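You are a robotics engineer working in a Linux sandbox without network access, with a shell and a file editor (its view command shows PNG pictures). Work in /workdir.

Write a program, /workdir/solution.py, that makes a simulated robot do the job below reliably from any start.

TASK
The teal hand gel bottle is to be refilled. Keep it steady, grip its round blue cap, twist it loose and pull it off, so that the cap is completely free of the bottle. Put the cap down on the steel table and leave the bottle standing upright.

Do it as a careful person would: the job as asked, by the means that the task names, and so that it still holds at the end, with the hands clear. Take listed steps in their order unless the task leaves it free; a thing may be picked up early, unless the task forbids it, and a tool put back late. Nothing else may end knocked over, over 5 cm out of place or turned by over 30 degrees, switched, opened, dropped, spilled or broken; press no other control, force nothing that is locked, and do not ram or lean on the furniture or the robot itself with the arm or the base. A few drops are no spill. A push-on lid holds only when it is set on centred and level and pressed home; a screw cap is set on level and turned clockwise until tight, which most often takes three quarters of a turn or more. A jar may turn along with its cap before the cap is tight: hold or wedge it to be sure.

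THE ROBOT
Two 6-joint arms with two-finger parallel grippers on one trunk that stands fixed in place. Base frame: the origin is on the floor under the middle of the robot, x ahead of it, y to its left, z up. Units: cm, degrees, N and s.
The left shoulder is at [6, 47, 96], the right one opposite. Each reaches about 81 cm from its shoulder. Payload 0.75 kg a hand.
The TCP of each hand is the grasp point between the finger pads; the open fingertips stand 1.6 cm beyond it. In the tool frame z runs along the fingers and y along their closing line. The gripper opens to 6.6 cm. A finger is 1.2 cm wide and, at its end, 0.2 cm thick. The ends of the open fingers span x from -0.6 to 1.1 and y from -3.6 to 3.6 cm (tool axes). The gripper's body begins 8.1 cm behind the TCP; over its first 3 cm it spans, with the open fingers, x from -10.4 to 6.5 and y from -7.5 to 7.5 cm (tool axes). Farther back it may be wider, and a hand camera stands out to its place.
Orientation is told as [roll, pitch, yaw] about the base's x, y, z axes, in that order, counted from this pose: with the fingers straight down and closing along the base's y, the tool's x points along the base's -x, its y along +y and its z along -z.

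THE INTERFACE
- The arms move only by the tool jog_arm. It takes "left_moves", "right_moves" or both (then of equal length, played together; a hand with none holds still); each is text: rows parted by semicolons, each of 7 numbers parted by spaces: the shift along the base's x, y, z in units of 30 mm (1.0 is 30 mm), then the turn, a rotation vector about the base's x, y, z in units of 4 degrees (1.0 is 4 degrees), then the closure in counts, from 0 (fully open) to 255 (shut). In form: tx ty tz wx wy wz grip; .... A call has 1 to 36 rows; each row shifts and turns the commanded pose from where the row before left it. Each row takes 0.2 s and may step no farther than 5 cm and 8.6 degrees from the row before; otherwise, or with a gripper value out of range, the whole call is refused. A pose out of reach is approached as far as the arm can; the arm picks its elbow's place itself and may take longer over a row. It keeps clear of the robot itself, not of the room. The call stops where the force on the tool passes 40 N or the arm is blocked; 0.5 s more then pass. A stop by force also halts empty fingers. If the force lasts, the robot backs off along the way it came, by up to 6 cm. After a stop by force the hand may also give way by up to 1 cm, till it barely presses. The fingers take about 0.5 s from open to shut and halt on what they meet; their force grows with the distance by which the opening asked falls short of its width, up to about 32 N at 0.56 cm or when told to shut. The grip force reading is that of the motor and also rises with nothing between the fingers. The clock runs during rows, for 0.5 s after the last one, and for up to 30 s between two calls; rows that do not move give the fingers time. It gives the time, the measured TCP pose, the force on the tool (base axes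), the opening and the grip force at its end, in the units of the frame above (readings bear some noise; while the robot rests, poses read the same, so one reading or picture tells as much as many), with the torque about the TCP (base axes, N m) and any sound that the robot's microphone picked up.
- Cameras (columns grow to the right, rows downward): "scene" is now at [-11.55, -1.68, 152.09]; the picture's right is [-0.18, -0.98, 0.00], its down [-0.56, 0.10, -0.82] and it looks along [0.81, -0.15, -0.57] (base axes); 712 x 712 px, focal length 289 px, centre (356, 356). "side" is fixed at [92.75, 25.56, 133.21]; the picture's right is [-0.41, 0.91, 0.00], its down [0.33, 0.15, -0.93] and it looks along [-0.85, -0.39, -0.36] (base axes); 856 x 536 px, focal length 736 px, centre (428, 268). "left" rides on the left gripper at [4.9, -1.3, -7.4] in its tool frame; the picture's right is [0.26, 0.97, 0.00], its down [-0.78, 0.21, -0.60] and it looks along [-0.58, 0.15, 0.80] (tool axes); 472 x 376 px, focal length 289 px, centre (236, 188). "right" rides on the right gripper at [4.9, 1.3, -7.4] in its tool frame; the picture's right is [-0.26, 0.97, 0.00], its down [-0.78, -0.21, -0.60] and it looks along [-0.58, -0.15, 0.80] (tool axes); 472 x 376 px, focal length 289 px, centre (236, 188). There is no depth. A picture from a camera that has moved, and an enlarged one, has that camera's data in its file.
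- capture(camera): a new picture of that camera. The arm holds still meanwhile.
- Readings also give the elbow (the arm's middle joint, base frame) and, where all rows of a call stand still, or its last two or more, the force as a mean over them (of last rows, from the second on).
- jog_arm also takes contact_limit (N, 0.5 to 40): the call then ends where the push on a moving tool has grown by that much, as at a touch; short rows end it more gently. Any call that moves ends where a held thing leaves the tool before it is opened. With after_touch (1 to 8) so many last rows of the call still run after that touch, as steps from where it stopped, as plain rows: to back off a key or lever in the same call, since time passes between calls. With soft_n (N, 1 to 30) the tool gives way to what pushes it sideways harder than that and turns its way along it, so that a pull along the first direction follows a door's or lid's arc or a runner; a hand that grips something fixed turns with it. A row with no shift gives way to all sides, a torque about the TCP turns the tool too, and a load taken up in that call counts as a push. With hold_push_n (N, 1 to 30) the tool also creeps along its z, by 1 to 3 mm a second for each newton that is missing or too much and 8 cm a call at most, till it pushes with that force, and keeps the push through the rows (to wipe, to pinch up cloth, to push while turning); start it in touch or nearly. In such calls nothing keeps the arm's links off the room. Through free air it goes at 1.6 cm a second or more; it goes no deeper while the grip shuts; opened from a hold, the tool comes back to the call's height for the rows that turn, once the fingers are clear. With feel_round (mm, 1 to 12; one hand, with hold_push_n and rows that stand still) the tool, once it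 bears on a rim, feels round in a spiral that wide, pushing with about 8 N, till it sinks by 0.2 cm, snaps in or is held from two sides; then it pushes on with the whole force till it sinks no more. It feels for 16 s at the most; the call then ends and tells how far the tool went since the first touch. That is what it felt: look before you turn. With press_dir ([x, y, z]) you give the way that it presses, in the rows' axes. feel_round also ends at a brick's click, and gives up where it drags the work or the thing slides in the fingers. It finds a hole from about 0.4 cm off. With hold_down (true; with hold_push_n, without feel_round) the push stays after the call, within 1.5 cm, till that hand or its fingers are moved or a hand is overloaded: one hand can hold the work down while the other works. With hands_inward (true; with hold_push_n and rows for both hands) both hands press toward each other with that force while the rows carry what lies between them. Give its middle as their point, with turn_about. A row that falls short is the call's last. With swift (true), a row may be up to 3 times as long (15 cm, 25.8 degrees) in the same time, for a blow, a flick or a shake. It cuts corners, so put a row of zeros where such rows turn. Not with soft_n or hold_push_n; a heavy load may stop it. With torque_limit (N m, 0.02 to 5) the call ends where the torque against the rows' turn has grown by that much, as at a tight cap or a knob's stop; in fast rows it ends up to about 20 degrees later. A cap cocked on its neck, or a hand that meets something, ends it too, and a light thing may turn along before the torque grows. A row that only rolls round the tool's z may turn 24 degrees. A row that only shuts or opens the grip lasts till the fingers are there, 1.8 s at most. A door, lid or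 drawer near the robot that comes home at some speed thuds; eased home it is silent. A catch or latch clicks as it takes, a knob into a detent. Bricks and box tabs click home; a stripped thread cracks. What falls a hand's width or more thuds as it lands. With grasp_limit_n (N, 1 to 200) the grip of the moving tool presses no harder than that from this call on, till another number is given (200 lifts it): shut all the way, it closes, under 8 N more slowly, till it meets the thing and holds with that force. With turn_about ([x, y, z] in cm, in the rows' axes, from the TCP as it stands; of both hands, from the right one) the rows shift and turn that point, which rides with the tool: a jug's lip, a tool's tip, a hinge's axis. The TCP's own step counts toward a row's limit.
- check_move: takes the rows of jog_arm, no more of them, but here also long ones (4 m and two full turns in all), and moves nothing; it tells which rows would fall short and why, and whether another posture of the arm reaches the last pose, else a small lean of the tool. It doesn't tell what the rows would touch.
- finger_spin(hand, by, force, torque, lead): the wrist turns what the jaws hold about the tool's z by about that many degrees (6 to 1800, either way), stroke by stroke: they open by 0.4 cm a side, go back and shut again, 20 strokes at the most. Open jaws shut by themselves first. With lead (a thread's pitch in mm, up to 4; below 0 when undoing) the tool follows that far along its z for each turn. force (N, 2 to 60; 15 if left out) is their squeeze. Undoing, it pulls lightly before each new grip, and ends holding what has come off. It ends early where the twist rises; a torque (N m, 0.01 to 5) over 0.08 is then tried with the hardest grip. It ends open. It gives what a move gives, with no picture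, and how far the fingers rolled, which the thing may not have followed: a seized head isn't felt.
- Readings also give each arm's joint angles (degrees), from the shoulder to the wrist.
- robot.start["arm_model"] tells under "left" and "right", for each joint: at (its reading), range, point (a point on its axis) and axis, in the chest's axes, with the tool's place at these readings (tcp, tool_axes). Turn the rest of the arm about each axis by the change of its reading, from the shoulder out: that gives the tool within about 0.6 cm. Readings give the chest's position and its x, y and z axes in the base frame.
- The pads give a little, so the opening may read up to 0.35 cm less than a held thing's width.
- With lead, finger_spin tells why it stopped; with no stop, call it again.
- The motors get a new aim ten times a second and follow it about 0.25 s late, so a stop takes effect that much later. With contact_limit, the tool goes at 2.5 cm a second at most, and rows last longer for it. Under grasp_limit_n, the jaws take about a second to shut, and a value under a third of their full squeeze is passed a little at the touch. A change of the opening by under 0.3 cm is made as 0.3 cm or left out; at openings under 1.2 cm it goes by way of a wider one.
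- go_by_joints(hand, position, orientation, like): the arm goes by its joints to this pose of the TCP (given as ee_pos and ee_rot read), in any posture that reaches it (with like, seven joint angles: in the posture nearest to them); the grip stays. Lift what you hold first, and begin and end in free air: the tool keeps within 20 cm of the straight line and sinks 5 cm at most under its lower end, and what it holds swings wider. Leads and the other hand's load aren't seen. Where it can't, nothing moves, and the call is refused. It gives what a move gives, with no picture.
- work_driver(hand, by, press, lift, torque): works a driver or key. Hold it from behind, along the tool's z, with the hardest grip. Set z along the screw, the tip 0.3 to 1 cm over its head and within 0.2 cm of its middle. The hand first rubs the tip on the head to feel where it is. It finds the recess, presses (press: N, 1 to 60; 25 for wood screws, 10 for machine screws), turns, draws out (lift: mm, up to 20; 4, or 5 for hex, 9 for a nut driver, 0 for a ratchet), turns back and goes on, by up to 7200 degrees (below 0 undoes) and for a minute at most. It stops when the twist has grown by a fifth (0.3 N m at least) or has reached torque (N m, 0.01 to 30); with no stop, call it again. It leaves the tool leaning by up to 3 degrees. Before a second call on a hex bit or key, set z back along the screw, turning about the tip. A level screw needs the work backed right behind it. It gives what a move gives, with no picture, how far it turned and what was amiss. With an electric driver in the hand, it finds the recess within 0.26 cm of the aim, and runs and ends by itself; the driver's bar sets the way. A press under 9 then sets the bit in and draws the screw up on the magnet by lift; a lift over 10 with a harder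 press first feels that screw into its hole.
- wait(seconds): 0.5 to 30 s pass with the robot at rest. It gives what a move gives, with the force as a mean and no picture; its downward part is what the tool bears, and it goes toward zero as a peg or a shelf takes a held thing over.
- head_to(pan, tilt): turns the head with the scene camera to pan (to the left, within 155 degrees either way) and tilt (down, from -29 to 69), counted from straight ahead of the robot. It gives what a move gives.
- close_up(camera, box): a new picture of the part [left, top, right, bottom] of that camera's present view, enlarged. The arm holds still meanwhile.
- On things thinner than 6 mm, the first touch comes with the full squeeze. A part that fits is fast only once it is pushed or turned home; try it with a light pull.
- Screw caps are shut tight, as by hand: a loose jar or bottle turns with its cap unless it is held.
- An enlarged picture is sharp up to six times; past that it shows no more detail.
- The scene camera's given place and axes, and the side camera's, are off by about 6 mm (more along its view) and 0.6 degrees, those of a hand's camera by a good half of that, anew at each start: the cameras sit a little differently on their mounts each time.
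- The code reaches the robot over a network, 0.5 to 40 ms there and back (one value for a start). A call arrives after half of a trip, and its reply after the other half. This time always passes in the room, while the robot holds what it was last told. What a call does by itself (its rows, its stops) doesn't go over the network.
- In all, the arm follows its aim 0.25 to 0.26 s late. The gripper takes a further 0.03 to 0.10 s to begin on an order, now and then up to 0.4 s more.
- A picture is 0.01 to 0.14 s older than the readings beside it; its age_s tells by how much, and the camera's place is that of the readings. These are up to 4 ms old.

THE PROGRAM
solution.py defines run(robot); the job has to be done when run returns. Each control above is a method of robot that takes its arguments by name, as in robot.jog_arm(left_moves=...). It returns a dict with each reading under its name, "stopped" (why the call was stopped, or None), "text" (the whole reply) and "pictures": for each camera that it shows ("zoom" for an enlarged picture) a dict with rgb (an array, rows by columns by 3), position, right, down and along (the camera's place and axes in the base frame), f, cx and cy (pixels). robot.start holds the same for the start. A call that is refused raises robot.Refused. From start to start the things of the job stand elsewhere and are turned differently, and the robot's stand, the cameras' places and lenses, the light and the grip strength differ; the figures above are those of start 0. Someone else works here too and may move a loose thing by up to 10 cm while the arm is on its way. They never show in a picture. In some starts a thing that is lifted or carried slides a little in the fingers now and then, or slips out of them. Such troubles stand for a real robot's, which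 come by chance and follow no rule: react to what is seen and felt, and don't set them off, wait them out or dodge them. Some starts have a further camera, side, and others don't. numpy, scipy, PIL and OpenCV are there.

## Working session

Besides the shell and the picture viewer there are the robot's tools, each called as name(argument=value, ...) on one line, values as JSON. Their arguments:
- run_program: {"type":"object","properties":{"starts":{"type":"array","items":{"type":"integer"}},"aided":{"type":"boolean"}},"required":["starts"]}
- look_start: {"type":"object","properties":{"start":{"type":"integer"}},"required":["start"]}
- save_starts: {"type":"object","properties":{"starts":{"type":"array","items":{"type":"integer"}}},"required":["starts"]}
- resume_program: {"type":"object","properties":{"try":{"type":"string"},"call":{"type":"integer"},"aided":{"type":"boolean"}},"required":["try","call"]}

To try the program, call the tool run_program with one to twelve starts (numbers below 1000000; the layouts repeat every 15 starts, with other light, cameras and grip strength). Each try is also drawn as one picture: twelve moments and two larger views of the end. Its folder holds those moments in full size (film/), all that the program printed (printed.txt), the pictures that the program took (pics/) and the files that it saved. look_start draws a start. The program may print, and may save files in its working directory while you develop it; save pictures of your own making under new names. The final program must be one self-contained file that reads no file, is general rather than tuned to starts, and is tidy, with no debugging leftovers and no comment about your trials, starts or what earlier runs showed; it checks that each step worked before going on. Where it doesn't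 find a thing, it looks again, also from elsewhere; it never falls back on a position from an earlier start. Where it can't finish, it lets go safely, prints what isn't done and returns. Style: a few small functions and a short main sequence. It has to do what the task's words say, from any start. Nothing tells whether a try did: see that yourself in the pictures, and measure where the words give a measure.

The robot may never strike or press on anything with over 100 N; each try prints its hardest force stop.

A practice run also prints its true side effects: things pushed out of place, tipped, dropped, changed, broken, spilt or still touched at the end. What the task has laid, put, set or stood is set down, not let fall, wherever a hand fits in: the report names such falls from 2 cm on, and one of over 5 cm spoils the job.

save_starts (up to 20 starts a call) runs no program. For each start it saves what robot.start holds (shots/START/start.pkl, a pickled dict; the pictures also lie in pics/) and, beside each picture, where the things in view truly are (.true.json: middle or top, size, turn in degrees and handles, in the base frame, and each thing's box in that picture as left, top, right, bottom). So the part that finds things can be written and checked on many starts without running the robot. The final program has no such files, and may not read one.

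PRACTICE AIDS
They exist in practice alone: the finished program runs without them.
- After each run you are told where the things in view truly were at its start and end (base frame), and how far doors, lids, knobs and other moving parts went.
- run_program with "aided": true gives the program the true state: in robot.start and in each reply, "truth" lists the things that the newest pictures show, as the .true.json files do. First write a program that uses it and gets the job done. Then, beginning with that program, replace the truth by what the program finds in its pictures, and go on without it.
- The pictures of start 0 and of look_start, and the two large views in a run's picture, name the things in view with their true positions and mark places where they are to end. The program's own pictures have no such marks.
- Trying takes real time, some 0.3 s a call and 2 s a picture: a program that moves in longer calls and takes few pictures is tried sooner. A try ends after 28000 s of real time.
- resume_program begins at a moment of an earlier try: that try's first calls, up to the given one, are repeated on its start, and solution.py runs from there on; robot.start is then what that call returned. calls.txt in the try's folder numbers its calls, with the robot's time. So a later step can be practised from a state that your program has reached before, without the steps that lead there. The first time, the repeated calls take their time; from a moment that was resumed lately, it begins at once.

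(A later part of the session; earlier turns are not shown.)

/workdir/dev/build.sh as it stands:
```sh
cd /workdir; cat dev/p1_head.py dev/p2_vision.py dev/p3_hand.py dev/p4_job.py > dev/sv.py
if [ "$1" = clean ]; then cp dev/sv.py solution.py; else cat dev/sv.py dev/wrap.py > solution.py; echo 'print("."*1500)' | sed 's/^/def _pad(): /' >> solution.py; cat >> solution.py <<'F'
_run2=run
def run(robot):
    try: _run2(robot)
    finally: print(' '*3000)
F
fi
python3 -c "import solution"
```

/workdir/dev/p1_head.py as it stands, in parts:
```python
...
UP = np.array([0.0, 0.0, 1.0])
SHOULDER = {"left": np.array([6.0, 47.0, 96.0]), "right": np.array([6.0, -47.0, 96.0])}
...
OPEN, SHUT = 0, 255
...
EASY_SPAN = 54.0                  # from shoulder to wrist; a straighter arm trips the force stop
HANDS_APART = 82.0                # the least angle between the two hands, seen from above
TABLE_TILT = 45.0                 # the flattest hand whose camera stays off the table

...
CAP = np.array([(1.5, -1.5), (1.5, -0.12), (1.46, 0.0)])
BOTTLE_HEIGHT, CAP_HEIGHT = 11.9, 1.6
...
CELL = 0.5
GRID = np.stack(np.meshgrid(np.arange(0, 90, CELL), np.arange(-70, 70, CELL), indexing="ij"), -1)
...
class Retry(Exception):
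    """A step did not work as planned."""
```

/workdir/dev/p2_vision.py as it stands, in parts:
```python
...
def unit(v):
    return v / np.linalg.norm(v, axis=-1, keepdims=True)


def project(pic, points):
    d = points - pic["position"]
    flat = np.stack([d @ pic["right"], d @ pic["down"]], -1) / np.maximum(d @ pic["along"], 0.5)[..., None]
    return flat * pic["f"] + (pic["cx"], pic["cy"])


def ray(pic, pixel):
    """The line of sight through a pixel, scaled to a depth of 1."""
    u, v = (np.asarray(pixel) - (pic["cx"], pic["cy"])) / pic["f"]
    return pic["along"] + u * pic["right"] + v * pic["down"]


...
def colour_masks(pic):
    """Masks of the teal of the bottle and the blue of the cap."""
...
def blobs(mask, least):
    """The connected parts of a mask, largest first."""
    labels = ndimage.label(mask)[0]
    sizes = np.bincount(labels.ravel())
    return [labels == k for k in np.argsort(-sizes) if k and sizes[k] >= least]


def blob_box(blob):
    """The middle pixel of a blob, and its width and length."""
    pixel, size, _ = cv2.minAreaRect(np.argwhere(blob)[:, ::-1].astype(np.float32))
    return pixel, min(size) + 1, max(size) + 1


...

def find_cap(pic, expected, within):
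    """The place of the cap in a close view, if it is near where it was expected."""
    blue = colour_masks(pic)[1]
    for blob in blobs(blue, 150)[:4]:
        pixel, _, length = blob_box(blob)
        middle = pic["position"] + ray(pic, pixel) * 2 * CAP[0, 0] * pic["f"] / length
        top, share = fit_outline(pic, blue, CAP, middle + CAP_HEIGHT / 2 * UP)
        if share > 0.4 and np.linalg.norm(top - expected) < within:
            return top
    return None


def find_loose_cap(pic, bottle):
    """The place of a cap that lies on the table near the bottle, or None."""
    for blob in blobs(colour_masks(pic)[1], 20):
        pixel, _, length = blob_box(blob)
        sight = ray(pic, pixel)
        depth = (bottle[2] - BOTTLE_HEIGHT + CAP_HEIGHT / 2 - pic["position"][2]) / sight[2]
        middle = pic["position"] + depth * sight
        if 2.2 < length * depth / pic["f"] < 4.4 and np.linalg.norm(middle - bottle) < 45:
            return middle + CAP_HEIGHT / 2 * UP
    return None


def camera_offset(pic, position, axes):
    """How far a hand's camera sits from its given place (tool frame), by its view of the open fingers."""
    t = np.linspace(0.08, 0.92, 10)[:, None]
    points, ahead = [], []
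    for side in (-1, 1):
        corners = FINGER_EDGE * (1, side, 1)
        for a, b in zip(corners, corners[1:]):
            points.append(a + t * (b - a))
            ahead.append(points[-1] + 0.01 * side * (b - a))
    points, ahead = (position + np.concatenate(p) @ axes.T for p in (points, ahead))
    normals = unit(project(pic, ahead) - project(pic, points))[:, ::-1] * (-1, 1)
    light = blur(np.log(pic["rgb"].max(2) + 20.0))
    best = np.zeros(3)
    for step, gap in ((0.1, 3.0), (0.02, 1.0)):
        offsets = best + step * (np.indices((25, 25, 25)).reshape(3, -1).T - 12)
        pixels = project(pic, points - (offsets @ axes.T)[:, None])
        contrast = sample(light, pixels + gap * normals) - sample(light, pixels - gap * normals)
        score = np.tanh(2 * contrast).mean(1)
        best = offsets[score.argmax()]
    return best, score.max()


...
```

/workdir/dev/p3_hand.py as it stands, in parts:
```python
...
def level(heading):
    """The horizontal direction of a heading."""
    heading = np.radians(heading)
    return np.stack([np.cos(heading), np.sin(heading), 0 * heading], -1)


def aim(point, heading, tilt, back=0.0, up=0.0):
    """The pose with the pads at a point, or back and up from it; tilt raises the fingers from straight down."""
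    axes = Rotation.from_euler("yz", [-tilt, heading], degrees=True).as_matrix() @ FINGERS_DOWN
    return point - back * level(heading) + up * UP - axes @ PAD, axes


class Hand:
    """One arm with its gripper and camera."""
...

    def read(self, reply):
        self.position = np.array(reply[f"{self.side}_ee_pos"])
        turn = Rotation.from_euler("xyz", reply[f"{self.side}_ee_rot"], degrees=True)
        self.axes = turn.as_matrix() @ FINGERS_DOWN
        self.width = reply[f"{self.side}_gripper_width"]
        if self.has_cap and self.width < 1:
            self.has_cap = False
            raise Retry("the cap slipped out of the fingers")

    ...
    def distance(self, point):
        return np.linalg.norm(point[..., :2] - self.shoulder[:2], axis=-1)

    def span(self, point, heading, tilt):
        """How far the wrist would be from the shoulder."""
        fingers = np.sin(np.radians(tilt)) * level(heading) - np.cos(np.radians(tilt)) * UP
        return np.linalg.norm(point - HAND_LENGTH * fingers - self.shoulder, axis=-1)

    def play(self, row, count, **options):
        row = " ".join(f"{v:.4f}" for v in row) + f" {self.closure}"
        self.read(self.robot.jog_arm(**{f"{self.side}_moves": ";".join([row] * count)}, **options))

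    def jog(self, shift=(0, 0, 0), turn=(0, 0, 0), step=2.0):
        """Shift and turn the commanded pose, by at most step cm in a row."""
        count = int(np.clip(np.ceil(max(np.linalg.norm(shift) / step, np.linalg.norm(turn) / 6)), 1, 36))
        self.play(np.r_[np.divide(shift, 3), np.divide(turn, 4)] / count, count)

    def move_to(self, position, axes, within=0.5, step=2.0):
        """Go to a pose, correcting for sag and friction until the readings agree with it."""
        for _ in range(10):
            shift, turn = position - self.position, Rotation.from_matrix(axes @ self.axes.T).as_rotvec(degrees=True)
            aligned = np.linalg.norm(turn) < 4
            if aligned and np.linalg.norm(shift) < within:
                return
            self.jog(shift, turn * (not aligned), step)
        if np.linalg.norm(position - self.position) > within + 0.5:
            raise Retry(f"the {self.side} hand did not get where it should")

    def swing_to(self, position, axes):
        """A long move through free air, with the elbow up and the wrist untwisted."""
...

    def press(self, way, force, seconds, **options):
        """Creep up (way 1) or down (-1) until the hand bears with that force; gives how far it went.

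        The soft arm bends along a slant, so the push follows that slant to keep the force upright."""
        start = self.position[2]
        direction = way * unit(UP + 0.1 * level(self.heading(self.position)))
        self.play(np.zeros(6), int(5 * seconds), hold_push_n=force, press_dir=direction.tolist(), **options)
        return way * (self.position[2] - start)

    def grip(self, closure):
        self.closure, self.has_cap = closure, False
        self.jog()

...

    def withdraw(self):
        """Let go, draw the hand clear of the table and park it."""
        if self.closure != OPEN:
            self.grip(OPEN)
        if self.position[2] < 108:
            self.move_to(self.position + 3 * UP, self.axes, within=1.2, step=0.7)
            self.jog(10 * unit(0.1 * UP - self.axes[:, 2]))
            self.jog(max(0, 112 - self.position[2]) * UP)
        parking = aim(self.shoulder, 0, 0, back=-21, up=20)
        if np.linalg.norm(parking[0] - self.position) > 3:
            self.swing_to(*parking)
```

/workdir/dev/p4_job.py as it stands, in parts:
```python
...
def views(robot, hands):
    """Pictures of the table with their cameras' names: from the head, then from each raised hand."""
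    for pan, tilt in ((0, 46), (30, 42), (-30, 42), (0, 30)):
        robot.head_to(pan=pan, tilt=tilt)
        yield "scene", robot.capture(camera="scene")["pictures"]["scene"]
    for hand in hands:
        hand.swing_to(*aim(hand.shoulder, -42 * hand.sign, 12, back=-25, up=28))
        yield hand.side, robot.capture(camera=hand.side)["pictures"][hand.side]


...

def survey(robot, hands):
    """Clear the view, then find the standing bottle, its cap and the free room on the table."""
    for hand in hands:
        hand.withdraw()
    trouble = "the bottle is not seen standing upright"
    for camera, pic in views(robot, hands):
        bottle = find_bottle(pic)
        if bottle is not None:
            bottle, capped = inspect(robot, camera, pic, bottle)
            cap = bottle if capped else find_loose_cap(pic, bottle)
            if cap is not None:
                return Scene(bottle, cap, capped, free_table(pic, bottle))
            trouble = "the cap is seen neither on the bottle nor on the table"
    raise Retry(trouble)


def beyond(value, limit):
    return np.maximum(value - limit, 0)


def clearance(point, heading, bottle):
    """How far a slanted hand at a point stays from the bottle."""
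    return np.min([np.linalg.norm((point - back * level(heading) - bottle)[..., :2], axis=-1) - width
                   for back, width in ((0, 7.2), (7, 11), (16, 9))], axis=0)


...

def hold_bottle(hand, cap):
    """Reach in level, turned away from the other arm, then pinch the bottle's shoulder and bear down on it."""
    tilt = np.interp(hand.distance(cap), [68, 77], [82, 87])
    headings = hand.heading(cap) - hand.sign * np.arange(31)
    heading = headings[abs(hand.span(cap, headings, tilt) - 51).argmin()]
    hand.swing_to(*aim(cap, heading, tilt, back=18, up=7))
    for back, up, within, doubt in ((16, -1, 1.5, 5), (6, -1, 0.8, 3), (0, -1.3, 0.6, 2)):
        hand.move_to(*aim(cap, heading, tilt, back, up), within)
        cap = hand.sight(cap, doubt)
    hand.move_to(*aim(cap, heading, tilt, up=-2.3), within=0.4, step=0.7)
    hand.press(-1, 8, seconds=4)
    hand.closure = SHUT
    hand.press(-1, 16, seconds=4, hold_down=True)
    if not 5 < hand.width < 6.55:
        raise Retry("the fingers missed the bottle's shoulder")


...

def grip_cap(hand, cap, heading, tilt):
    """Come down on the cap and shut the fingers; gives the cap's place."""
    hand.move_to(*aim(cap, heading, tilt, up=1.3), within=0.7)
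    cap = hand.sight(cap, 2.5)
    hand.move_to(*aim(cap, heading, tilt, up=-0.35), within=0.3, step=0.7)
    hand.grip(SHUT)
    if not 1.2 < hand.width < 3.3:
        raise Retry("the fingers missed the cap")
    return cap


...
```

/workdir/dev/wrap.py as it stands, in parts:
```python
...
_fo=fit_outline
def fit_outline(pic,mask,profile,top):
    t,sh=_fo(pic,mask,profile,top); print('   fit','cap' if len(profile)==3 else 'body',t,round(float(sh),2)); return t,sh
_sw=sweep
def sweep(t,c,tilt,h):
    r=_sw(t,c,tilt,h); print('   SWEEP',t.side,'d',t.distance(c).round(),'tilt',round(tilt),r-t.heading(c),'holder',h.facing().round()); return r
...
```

```bash
cd /workdir && python3 - <<'F'
s=open('dev/p2_vision.py').read()
a=s.index('def find_cap'); b=s.index('def camera_offset')
s=s[:a]+'''def find_cap(pic, expected, within):
    """The place of the cap in a close view, if it is near where it was expected."""
    for blob in blobs(colour_masks(pic)[1], 150)[:4]:
        solid = ndimage.binary_opening(blob, iterations=int(np.sqrt(blob.sum()) / 12))  # without the neck's ring
        if solid.any():
            pixel, _, length = blob_box(solid)
            sight = ray(pic, pixel) * 2 * CAP[0, 0] * pic["f"] / length
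            guesses = pic["position"] + np.outer((0.92, 1.0, 1.1), sight) + CAP_HEIGHT / 2 * UP
            top, share = max((fit_outline(pic, solid, CAP, guess) for guess in guesses), key=lambda fit: fit[1])
            if share > 0.45 and np.linalg.norm(top - expected) < within:
                return top
    return None


def find_loose_cap(pic, bottle):
    """The place of a cap that lies on the table near the bottle, or None."""
    for blob in blobs(colour_masks(pic)[1], 20):
        pixel, _, length = blob_box(blob)
        sight = ray(pic, pixel)
        depth = (bottle[2] - BOTTLE_HEIGHT + CAP_HEIGHT / 2 - pic["position"][2]) / sight[2]
        middle = pic["position"] + depth * sight
        on_neck = np.linalg.norm(pixel - project(pic, bottle - CAP_HEIGHT * UP)) < length
        if 2.2 < length * depth / pic["f"] < 4.4 and np.linalg.norm(middle - bottle) < 45 and not on_neck:
            return middle + CAP_HEIGHT / 2 * UP
    return None


'''+s[b:]
open('dev/p2_vision.py','w').write(s)

s=open('dev/p1_head.py').read()
s=s.replace("TABLE_TILT = 45.0                 # the flattest hand whose camera stays off the table","TABLE_TILT = 40.0                 # at this tilt the hand's camera stays off the table\nATTEMPTS = 8")
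open('dev/p1_head.py','w').write(s)

s=open('dev/p3_hand.py').read()
s=s.replace('''    def read(self, reply):
        self.position''','''    def read(self, reply):
        self.reply = reply
        self.position''')
s=s.replace('''        if self.has_cap and self.width < 1:''','''        self.load = reply[f"{self.side}_contact_force"][2]
        if self.has_cap and self.width < 1:''')
s=s.replace("for _ in range(10):\n            shift, turn","for _ in range(8):\n            shift, turn")
a=s.index('    def press'); b=s.index('    def grip')
s=s[:a]+'''    def press(self, force, seconds, **options):
        """Creep down until the hand bears with that force; the push follows the slant in which the arm bends."""
        direction = -unit(UP + 0.1 * level(self.heading(self.position)))
        self.play(np.zeros(6), int(5 * seconds), hold_push_n=force, press_dir=direction.tolist(), **options)

    def pull(self, force, seconds):
        self.play(np.zeros(6), int(5 * seconds), hold_push_n=force, press_dir=UP.tolist())

'''+s[b:]
a=s.index('    def withdraw')
s=s[:a]+'''    def let_go(self):
        """Take the load off before opening, or the open jaws would wedge on the bottle."""
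        for _ in range(6):
            if self.load > 0:
                self.jog(1.5 * UP, step=0.7)
        self.grip(OPEN)

    def withdraw(self):
        """Let go of anything but a lifted cap, draw the hand clear of the table and park it."""
        if self.closure != OPEN and not self.has_cap:
            self.let_go()
        if self.position[2] < 108:
            self.move_to(self.position + 3 * UP, self.axes, within=1.2, step=0.7)
            self.jog(10 * unit(0.1 * UP - self.axes[:, 2]))
            self.jog(max(0, 112 - self.position[2]) * UP)
        parking = aim(self.shoulder, 0, 0, back=-21, up=20)
        if np.linalg.norm(parking[0] - self.position) > 3:
            self.swing_to(*parking)


'''
open('dev/p3_hand.py','w').write(s)

s=open('dev/p4_job.py').read()
s=s.replace('''    for hand in hands:
        hand.withdraw()
    trouble =''','''    clear_hands(hands)
    trouble =''')
s=s.replace('''def survey(robot, hands):''','''def clear_hands(hands):
    for hand in sorted(hands, key=lambda hand: -hand.position[2]):
        hand.withdraw()


def survey(robot, hands):''')
s=s.replace("            if cap is not None:\n                return Scene","            if cap is not None or any(hand.has_cap for hand in hands):\n                return Scene")
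a=s.index('def clearance'); b=s.index('def sweep')
s=s[:a]+'''def awkwardness(hand, point, heading, bottle):
    """How badly a hand at a point on the table would crowd the bottle, or stretch or fold its arm."""
    clearance = np.min([np.linalg.norm((point - back * level(heading) - bottle)[..., :2], axis=-1) - width
                        for back, width in ((0, 7.2), (7, 11), (16, 9))], axis=0)
    stretch = beyond(hand.span(point + 15 * UP, heading, TABLE_TILT), EASY_SPAN)
    return 20 * beyond(4, clearance) + 10 * stretch + 3 * beyond(50, hand.distance(point))


def cap_spot(hand, scene):
    """A place for the cap: near the bottle but clear of it, in easy reach, and well inside the bare top."""
    spots = np.insert(GRID, 2, scene.bottle[2] - BOTTLE_HEIGHT + CAP_HEIGHT, axis=2)
    cost = (np.linalg.norm(GRID - scene.bottle[:2], axis=2) + beyond(12, scene.room) ** 2 / 2
            + awkwardness(hand, spots, hand.heading(spots), scene.bottle))
    return spots[np.unravel_index(cost.argmin(), cost.shape)]


'''+s[b:]
a=s.index('def hold_bottle')
s=s[:a]+'''def bear_down(hand):
    """Sink the open fingers onto the bottle's shoulder, then shut them and keep pressing."""
    hand.closure = OPEN
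    hand.press(11, seconds=5)
    hand.closure = SHUT
    hand.press(17, seconds=4, hold_down=True)
    if not 4.8 < hand.width < 6.55:
        raise Retry("the fingers missed the bottle's shoulder")


def hold_bottle(hand, cap):
    """Reach in level, turned away from the other arm, and take the bottle by its shoulder."""
    tilt = np.interp(hand.distance(cap), [68, 77], [82, 87])
    headings = hand.heading(cap) - hand.sign * np.arange(31)
    heading = headings[abs(hand.span(cap, headings, tilt) - 51).argmin()]
    hand.swing_to(*aim(cap, heading, tilt, back=18, up=7))
    for back, up, within, doubt in ((16, -1, 1.5, 6), (6, -1, 0.8, 3), (0, -1.3, 0.6, 2)):
        hand.move_to(*aim(cap, heading, tilt, back, up), within)
        cap = hand.sight(cap, doubt)
    hand.move_to(*aim(cap, heading, tilt, up=-2.3), within=0.4, step=0.7)
    bear_down(hand)


def reach_for(hand, cap, heading, tilt):
    """Bring the open hand near the cap, and measure the cap from there."""
    hand.swing_to(*aim(cap, heading, tilt, back=10, up=max(9, 111 - cap[2])))
    hand.move_to(*aim(cap, heading, tilt, back=7, up=3), within=1.2)
    return hand.sight(cap, 6)


def grip_cap(hand, cap, heading, tilt, depth):
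    """Come down on the cap and shut the pads at that depth below its top; gives the cap's place."""
    hand.move_to(*aim(cap, heading, tilt, up=1.3), within=0.7)
    cap = hand.sight(cap, 2.5)
    hand.move_to(*aim(cap, heading, tilt, up=-depth), within=0.3, step=0.7)
    hand.grip(SHUT)
    if not 1.2 < hand.width < 3.3:
        raise Retry("the fingers missed the cap")
    return cap


def comes_away(turner, holder, force):
    """Pull at the cap; tells whether it rose from the held bottle."""
    gap = turner.position[2] - holder.position[2]
    turner.pull(force, seconds=2.4)
    holder.read(turner.reply)
    return turner.position[2] - holder.position[2] > gap + 1.2 and turner.width > 2


def twist_off(turner, holder, cap):
    """Turn the cap counter-clockwise, with a light pull after each stroke, until it comes away."""
    tilt = np.interp(turner.distance(cap), [50, 69], [37, 62])
    cap = reach_for(turner, cap, turner.heading(cap) - 10 * turner.sign, tilt)
    first, last = sweep(turner, cap, tilt, holder)
    for turned in np.arange(0, 1100, last - first):
        cap = grip_cap(turner, cap, first, tilt, depth=0.35)
        turner.jog(turn=(last - first) * UP)
        if comes_away(turner, holder, np.interp(turned, [300, 700], [5, 14])):
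            turner.has_cap = True
            turner.move_to(*aim(cap, last, tilt, up=6), within=1.5)
            return
        turner.grip(OPEN)
        if holder.load < 12 or holder.width < 4.8:
            bear_down(holder)
    raise Retry("the cap does not come loose")


def set_down(hand, spot, heading):
    """Lower the cap until the table bears it, and let go."""
    hand.move_to(*aim(spot, heading, TABLE_TILT, up=2.5), within=1.0, step=1.5)
    hand.press(4, seconds=5)
    if hand.position[2] > spot[2] + 2:
        raise Retry("the cap did not reach the table")
    hand.grip(OPEN)


def put_cap_down(hand, scene):
    """Carry the lifted cap over a free spot and set it down there."""
    spot = cap_spot(hand, scene)
    above = aim(spot, hand.heading(spot), TABLE_TILT, up=15)
    if np.linalg.norm(above[0] - hand.position) > 25:
        hand.swing_to(*above)
    hand.move_to(*above, within=2)
    set_down(hand, spot, hand.heading(spot))


def replace_fallen_cap(hands, scene):
    """Pick up a cap that fell on the table, and set it down properly."""
    ways = [(hand, hand.heading(scene.cap) + turn) for turn in (0, -20, 20, -40, 40, -60, 60) for hand in hands]
    hand, heading = min(ways, key=lambda way: awkwardness(way[0], scene.cap, way[1], scene.bottle))
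    cap = reach_for(hand, scene.cap, heading, TABLE_TILT)
    cap = grip_cap(hand, cap, heading, TABLE_TILT, depth=0.0)
    hand.has_cap = True
    set_down(hand, cap, heading)


def work(hands, scene):
    """Do what is left of the job, from the state in which the scene was found."""
    turner, holder = sorted(hands, key=lambda hand: (not hand.has_cap, hand.distance(scene.bottle)))
    if scene.capped:
        hold_bottle(holder, scene.bottle)
        twist_off(turner, holder, scene.bottle)
        holder.withdraw()
    if turner.has_cap:
        put_cap_down(turner, scene)
    else:
        replace_fallen_cap(hands, scene)


def run(robot):
    hands = [Hand(robot, side) for side in SHOULDER]
    placed, trouble = False, None
    for _ in range(ATTEMPTS):
        try:
            scene = survey(robot, hands)
            if placed and not scene.capped:
                print("Done: the cap lies on the table and the open bottle stands upright.")
                return
            work(hands, scene)
            placed = True
        except (Retry, robot.Refused) as error:
            trouble = error
            print(f"Trying again: {trouble}.")
    try:
        clear_hands(hands)
    except (Retry, robot.Refused) as error:
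        print(f"The hands are not clear: {error}.")
    print(f"Not done: the cap is not seen put down beside the upright bottle, as {trouble}.")
'''
open('dev/p4_job.py','w').write(s)

s=open('dev/wrap.py').read()
s=s.replace('''def fit_outline(pic,mask,profile,top):
    t,sh=_fo(pic,mask,profile,top); print('   fit','cap' if len(profile)==3 else 'body',t,round(float(sh),2)); return t,sh''','''_fits=[]
def fit_outline(pic,mask,profile,top):
    t,sh=_fo(pic,mask,profile,top)
    if len(profile)!=3: print('   fit body',t,round(float(sh),2))
    else: _fits.append(round(float(sh),2))
    return t,sh
_fc=find_cap
def find_cap(pic,e,w):
    _fits.clear(); t=_fc(pic,e,w); print('   fit cap',t,_fits); return t
_cs=cap_spot
def cap_spot(h,s):
    r=_cs(h,s); print('   SPOT',r,'d',h.distance(r).round(),'room',s.room[int(r[0]/CELL),int((r[1]+70)/CELL)].round(1)); return r''')
open('dev/wrap.py','w').write(s)
F
bash dev/build.sh
```

```text
(no output)
```

run_program(starts=[12,14,4,0], aided=true)

```text
start 12: the program ran to its end; ended at 139 s after 95 calls; force stops 0; side effects: none; picture: runs/015_start12/film.png
truly, at the start (base frame, cm): hand gel bottle middle [55.2, -12.6, 95.8], turned -55.0 degrees; lid middle [55.2, -12.6, 101.1], turned -55.0 degrees
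truly, at the end (base frame, cm): hand gel bottle middle [54.0, -12.8, 95.8], turned -65.0 degrees; water bottle cap middle [47.4, 42.0, 90.7], turned -45.0 degrees

start 14: the program ran to its end; ended at 146 s after 90 calls; force stops 1, the hardest at 40 N; side effects: none; picture: runs/015_start14/film.png
truly, at the start (base frame, cm): hand gel bottle middle [52.4, 1.2, 95.8], turned 160.0 degrees; lid middle [52.4, 1.2, 101.1], turned 160.0 degrees; water bottle cap middle [47.4, 42.0, 90.7], turned -45.0 degrees; purple mug middle [64.2, -27.2, 94.6], turned -107.0 degrees
truly, at the end (base frame, cm): hand gel bottle middle [51.7, 0.9, 95.8], turned 158.0 degrees; water bottle cap middle [47.4, 42.0, 90.7], turned -45.0 degrees

start 4: the program ran to its end; ended at 113 s after 68 calls; force stops 0; side effects: none; picture: runs/015_start4/film.png
truly, at the start (base frame, cm): hand gel bottle middle [32.3, 3.3, 95.8], turned 58.0 degrees; lid middle [32.3, 3.3, 101.1], turned 58.0 degrees; purple mug middle [54.8, -17.8, 94.6], turned -107.0 degrees; water bottle cap middle [43.8, 45.5, 90.7], turned -45.0 degrees
truly, at the end (base frame, cm): hand gel bottle middle [32.0, 2.7, 95.8], turned 59.0 degrees; water bottle cap middle [43.8, 45.5, 90.7], turned -45.0 degrees; lid middle [41.4, 11.7, 90.8], turned -40.0 degrees

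start 0: the program ran to its end; ended at 121 s after 76 calls; force stops 0; side effects: none; picture: runs/015_start0/film.png
truly, at the start (base frame, cm): hand gel bottle middle [50.4, -4.3, 95.8], turned -51.0 degrees; lid middle [50.4, -4.3, 101.1], turned -51.0 degrees; water bottle cap middle [43.8, 45.5, 90.7], turned -45.0 degrees
truly, at the end (base frame, cm): hand gel bottle middle [49.7, -4.0, 95.8], turned -51.0 degrees; water bottle cap middle [43.8, 45.5, 90.7], turned -45.0 degrees
```

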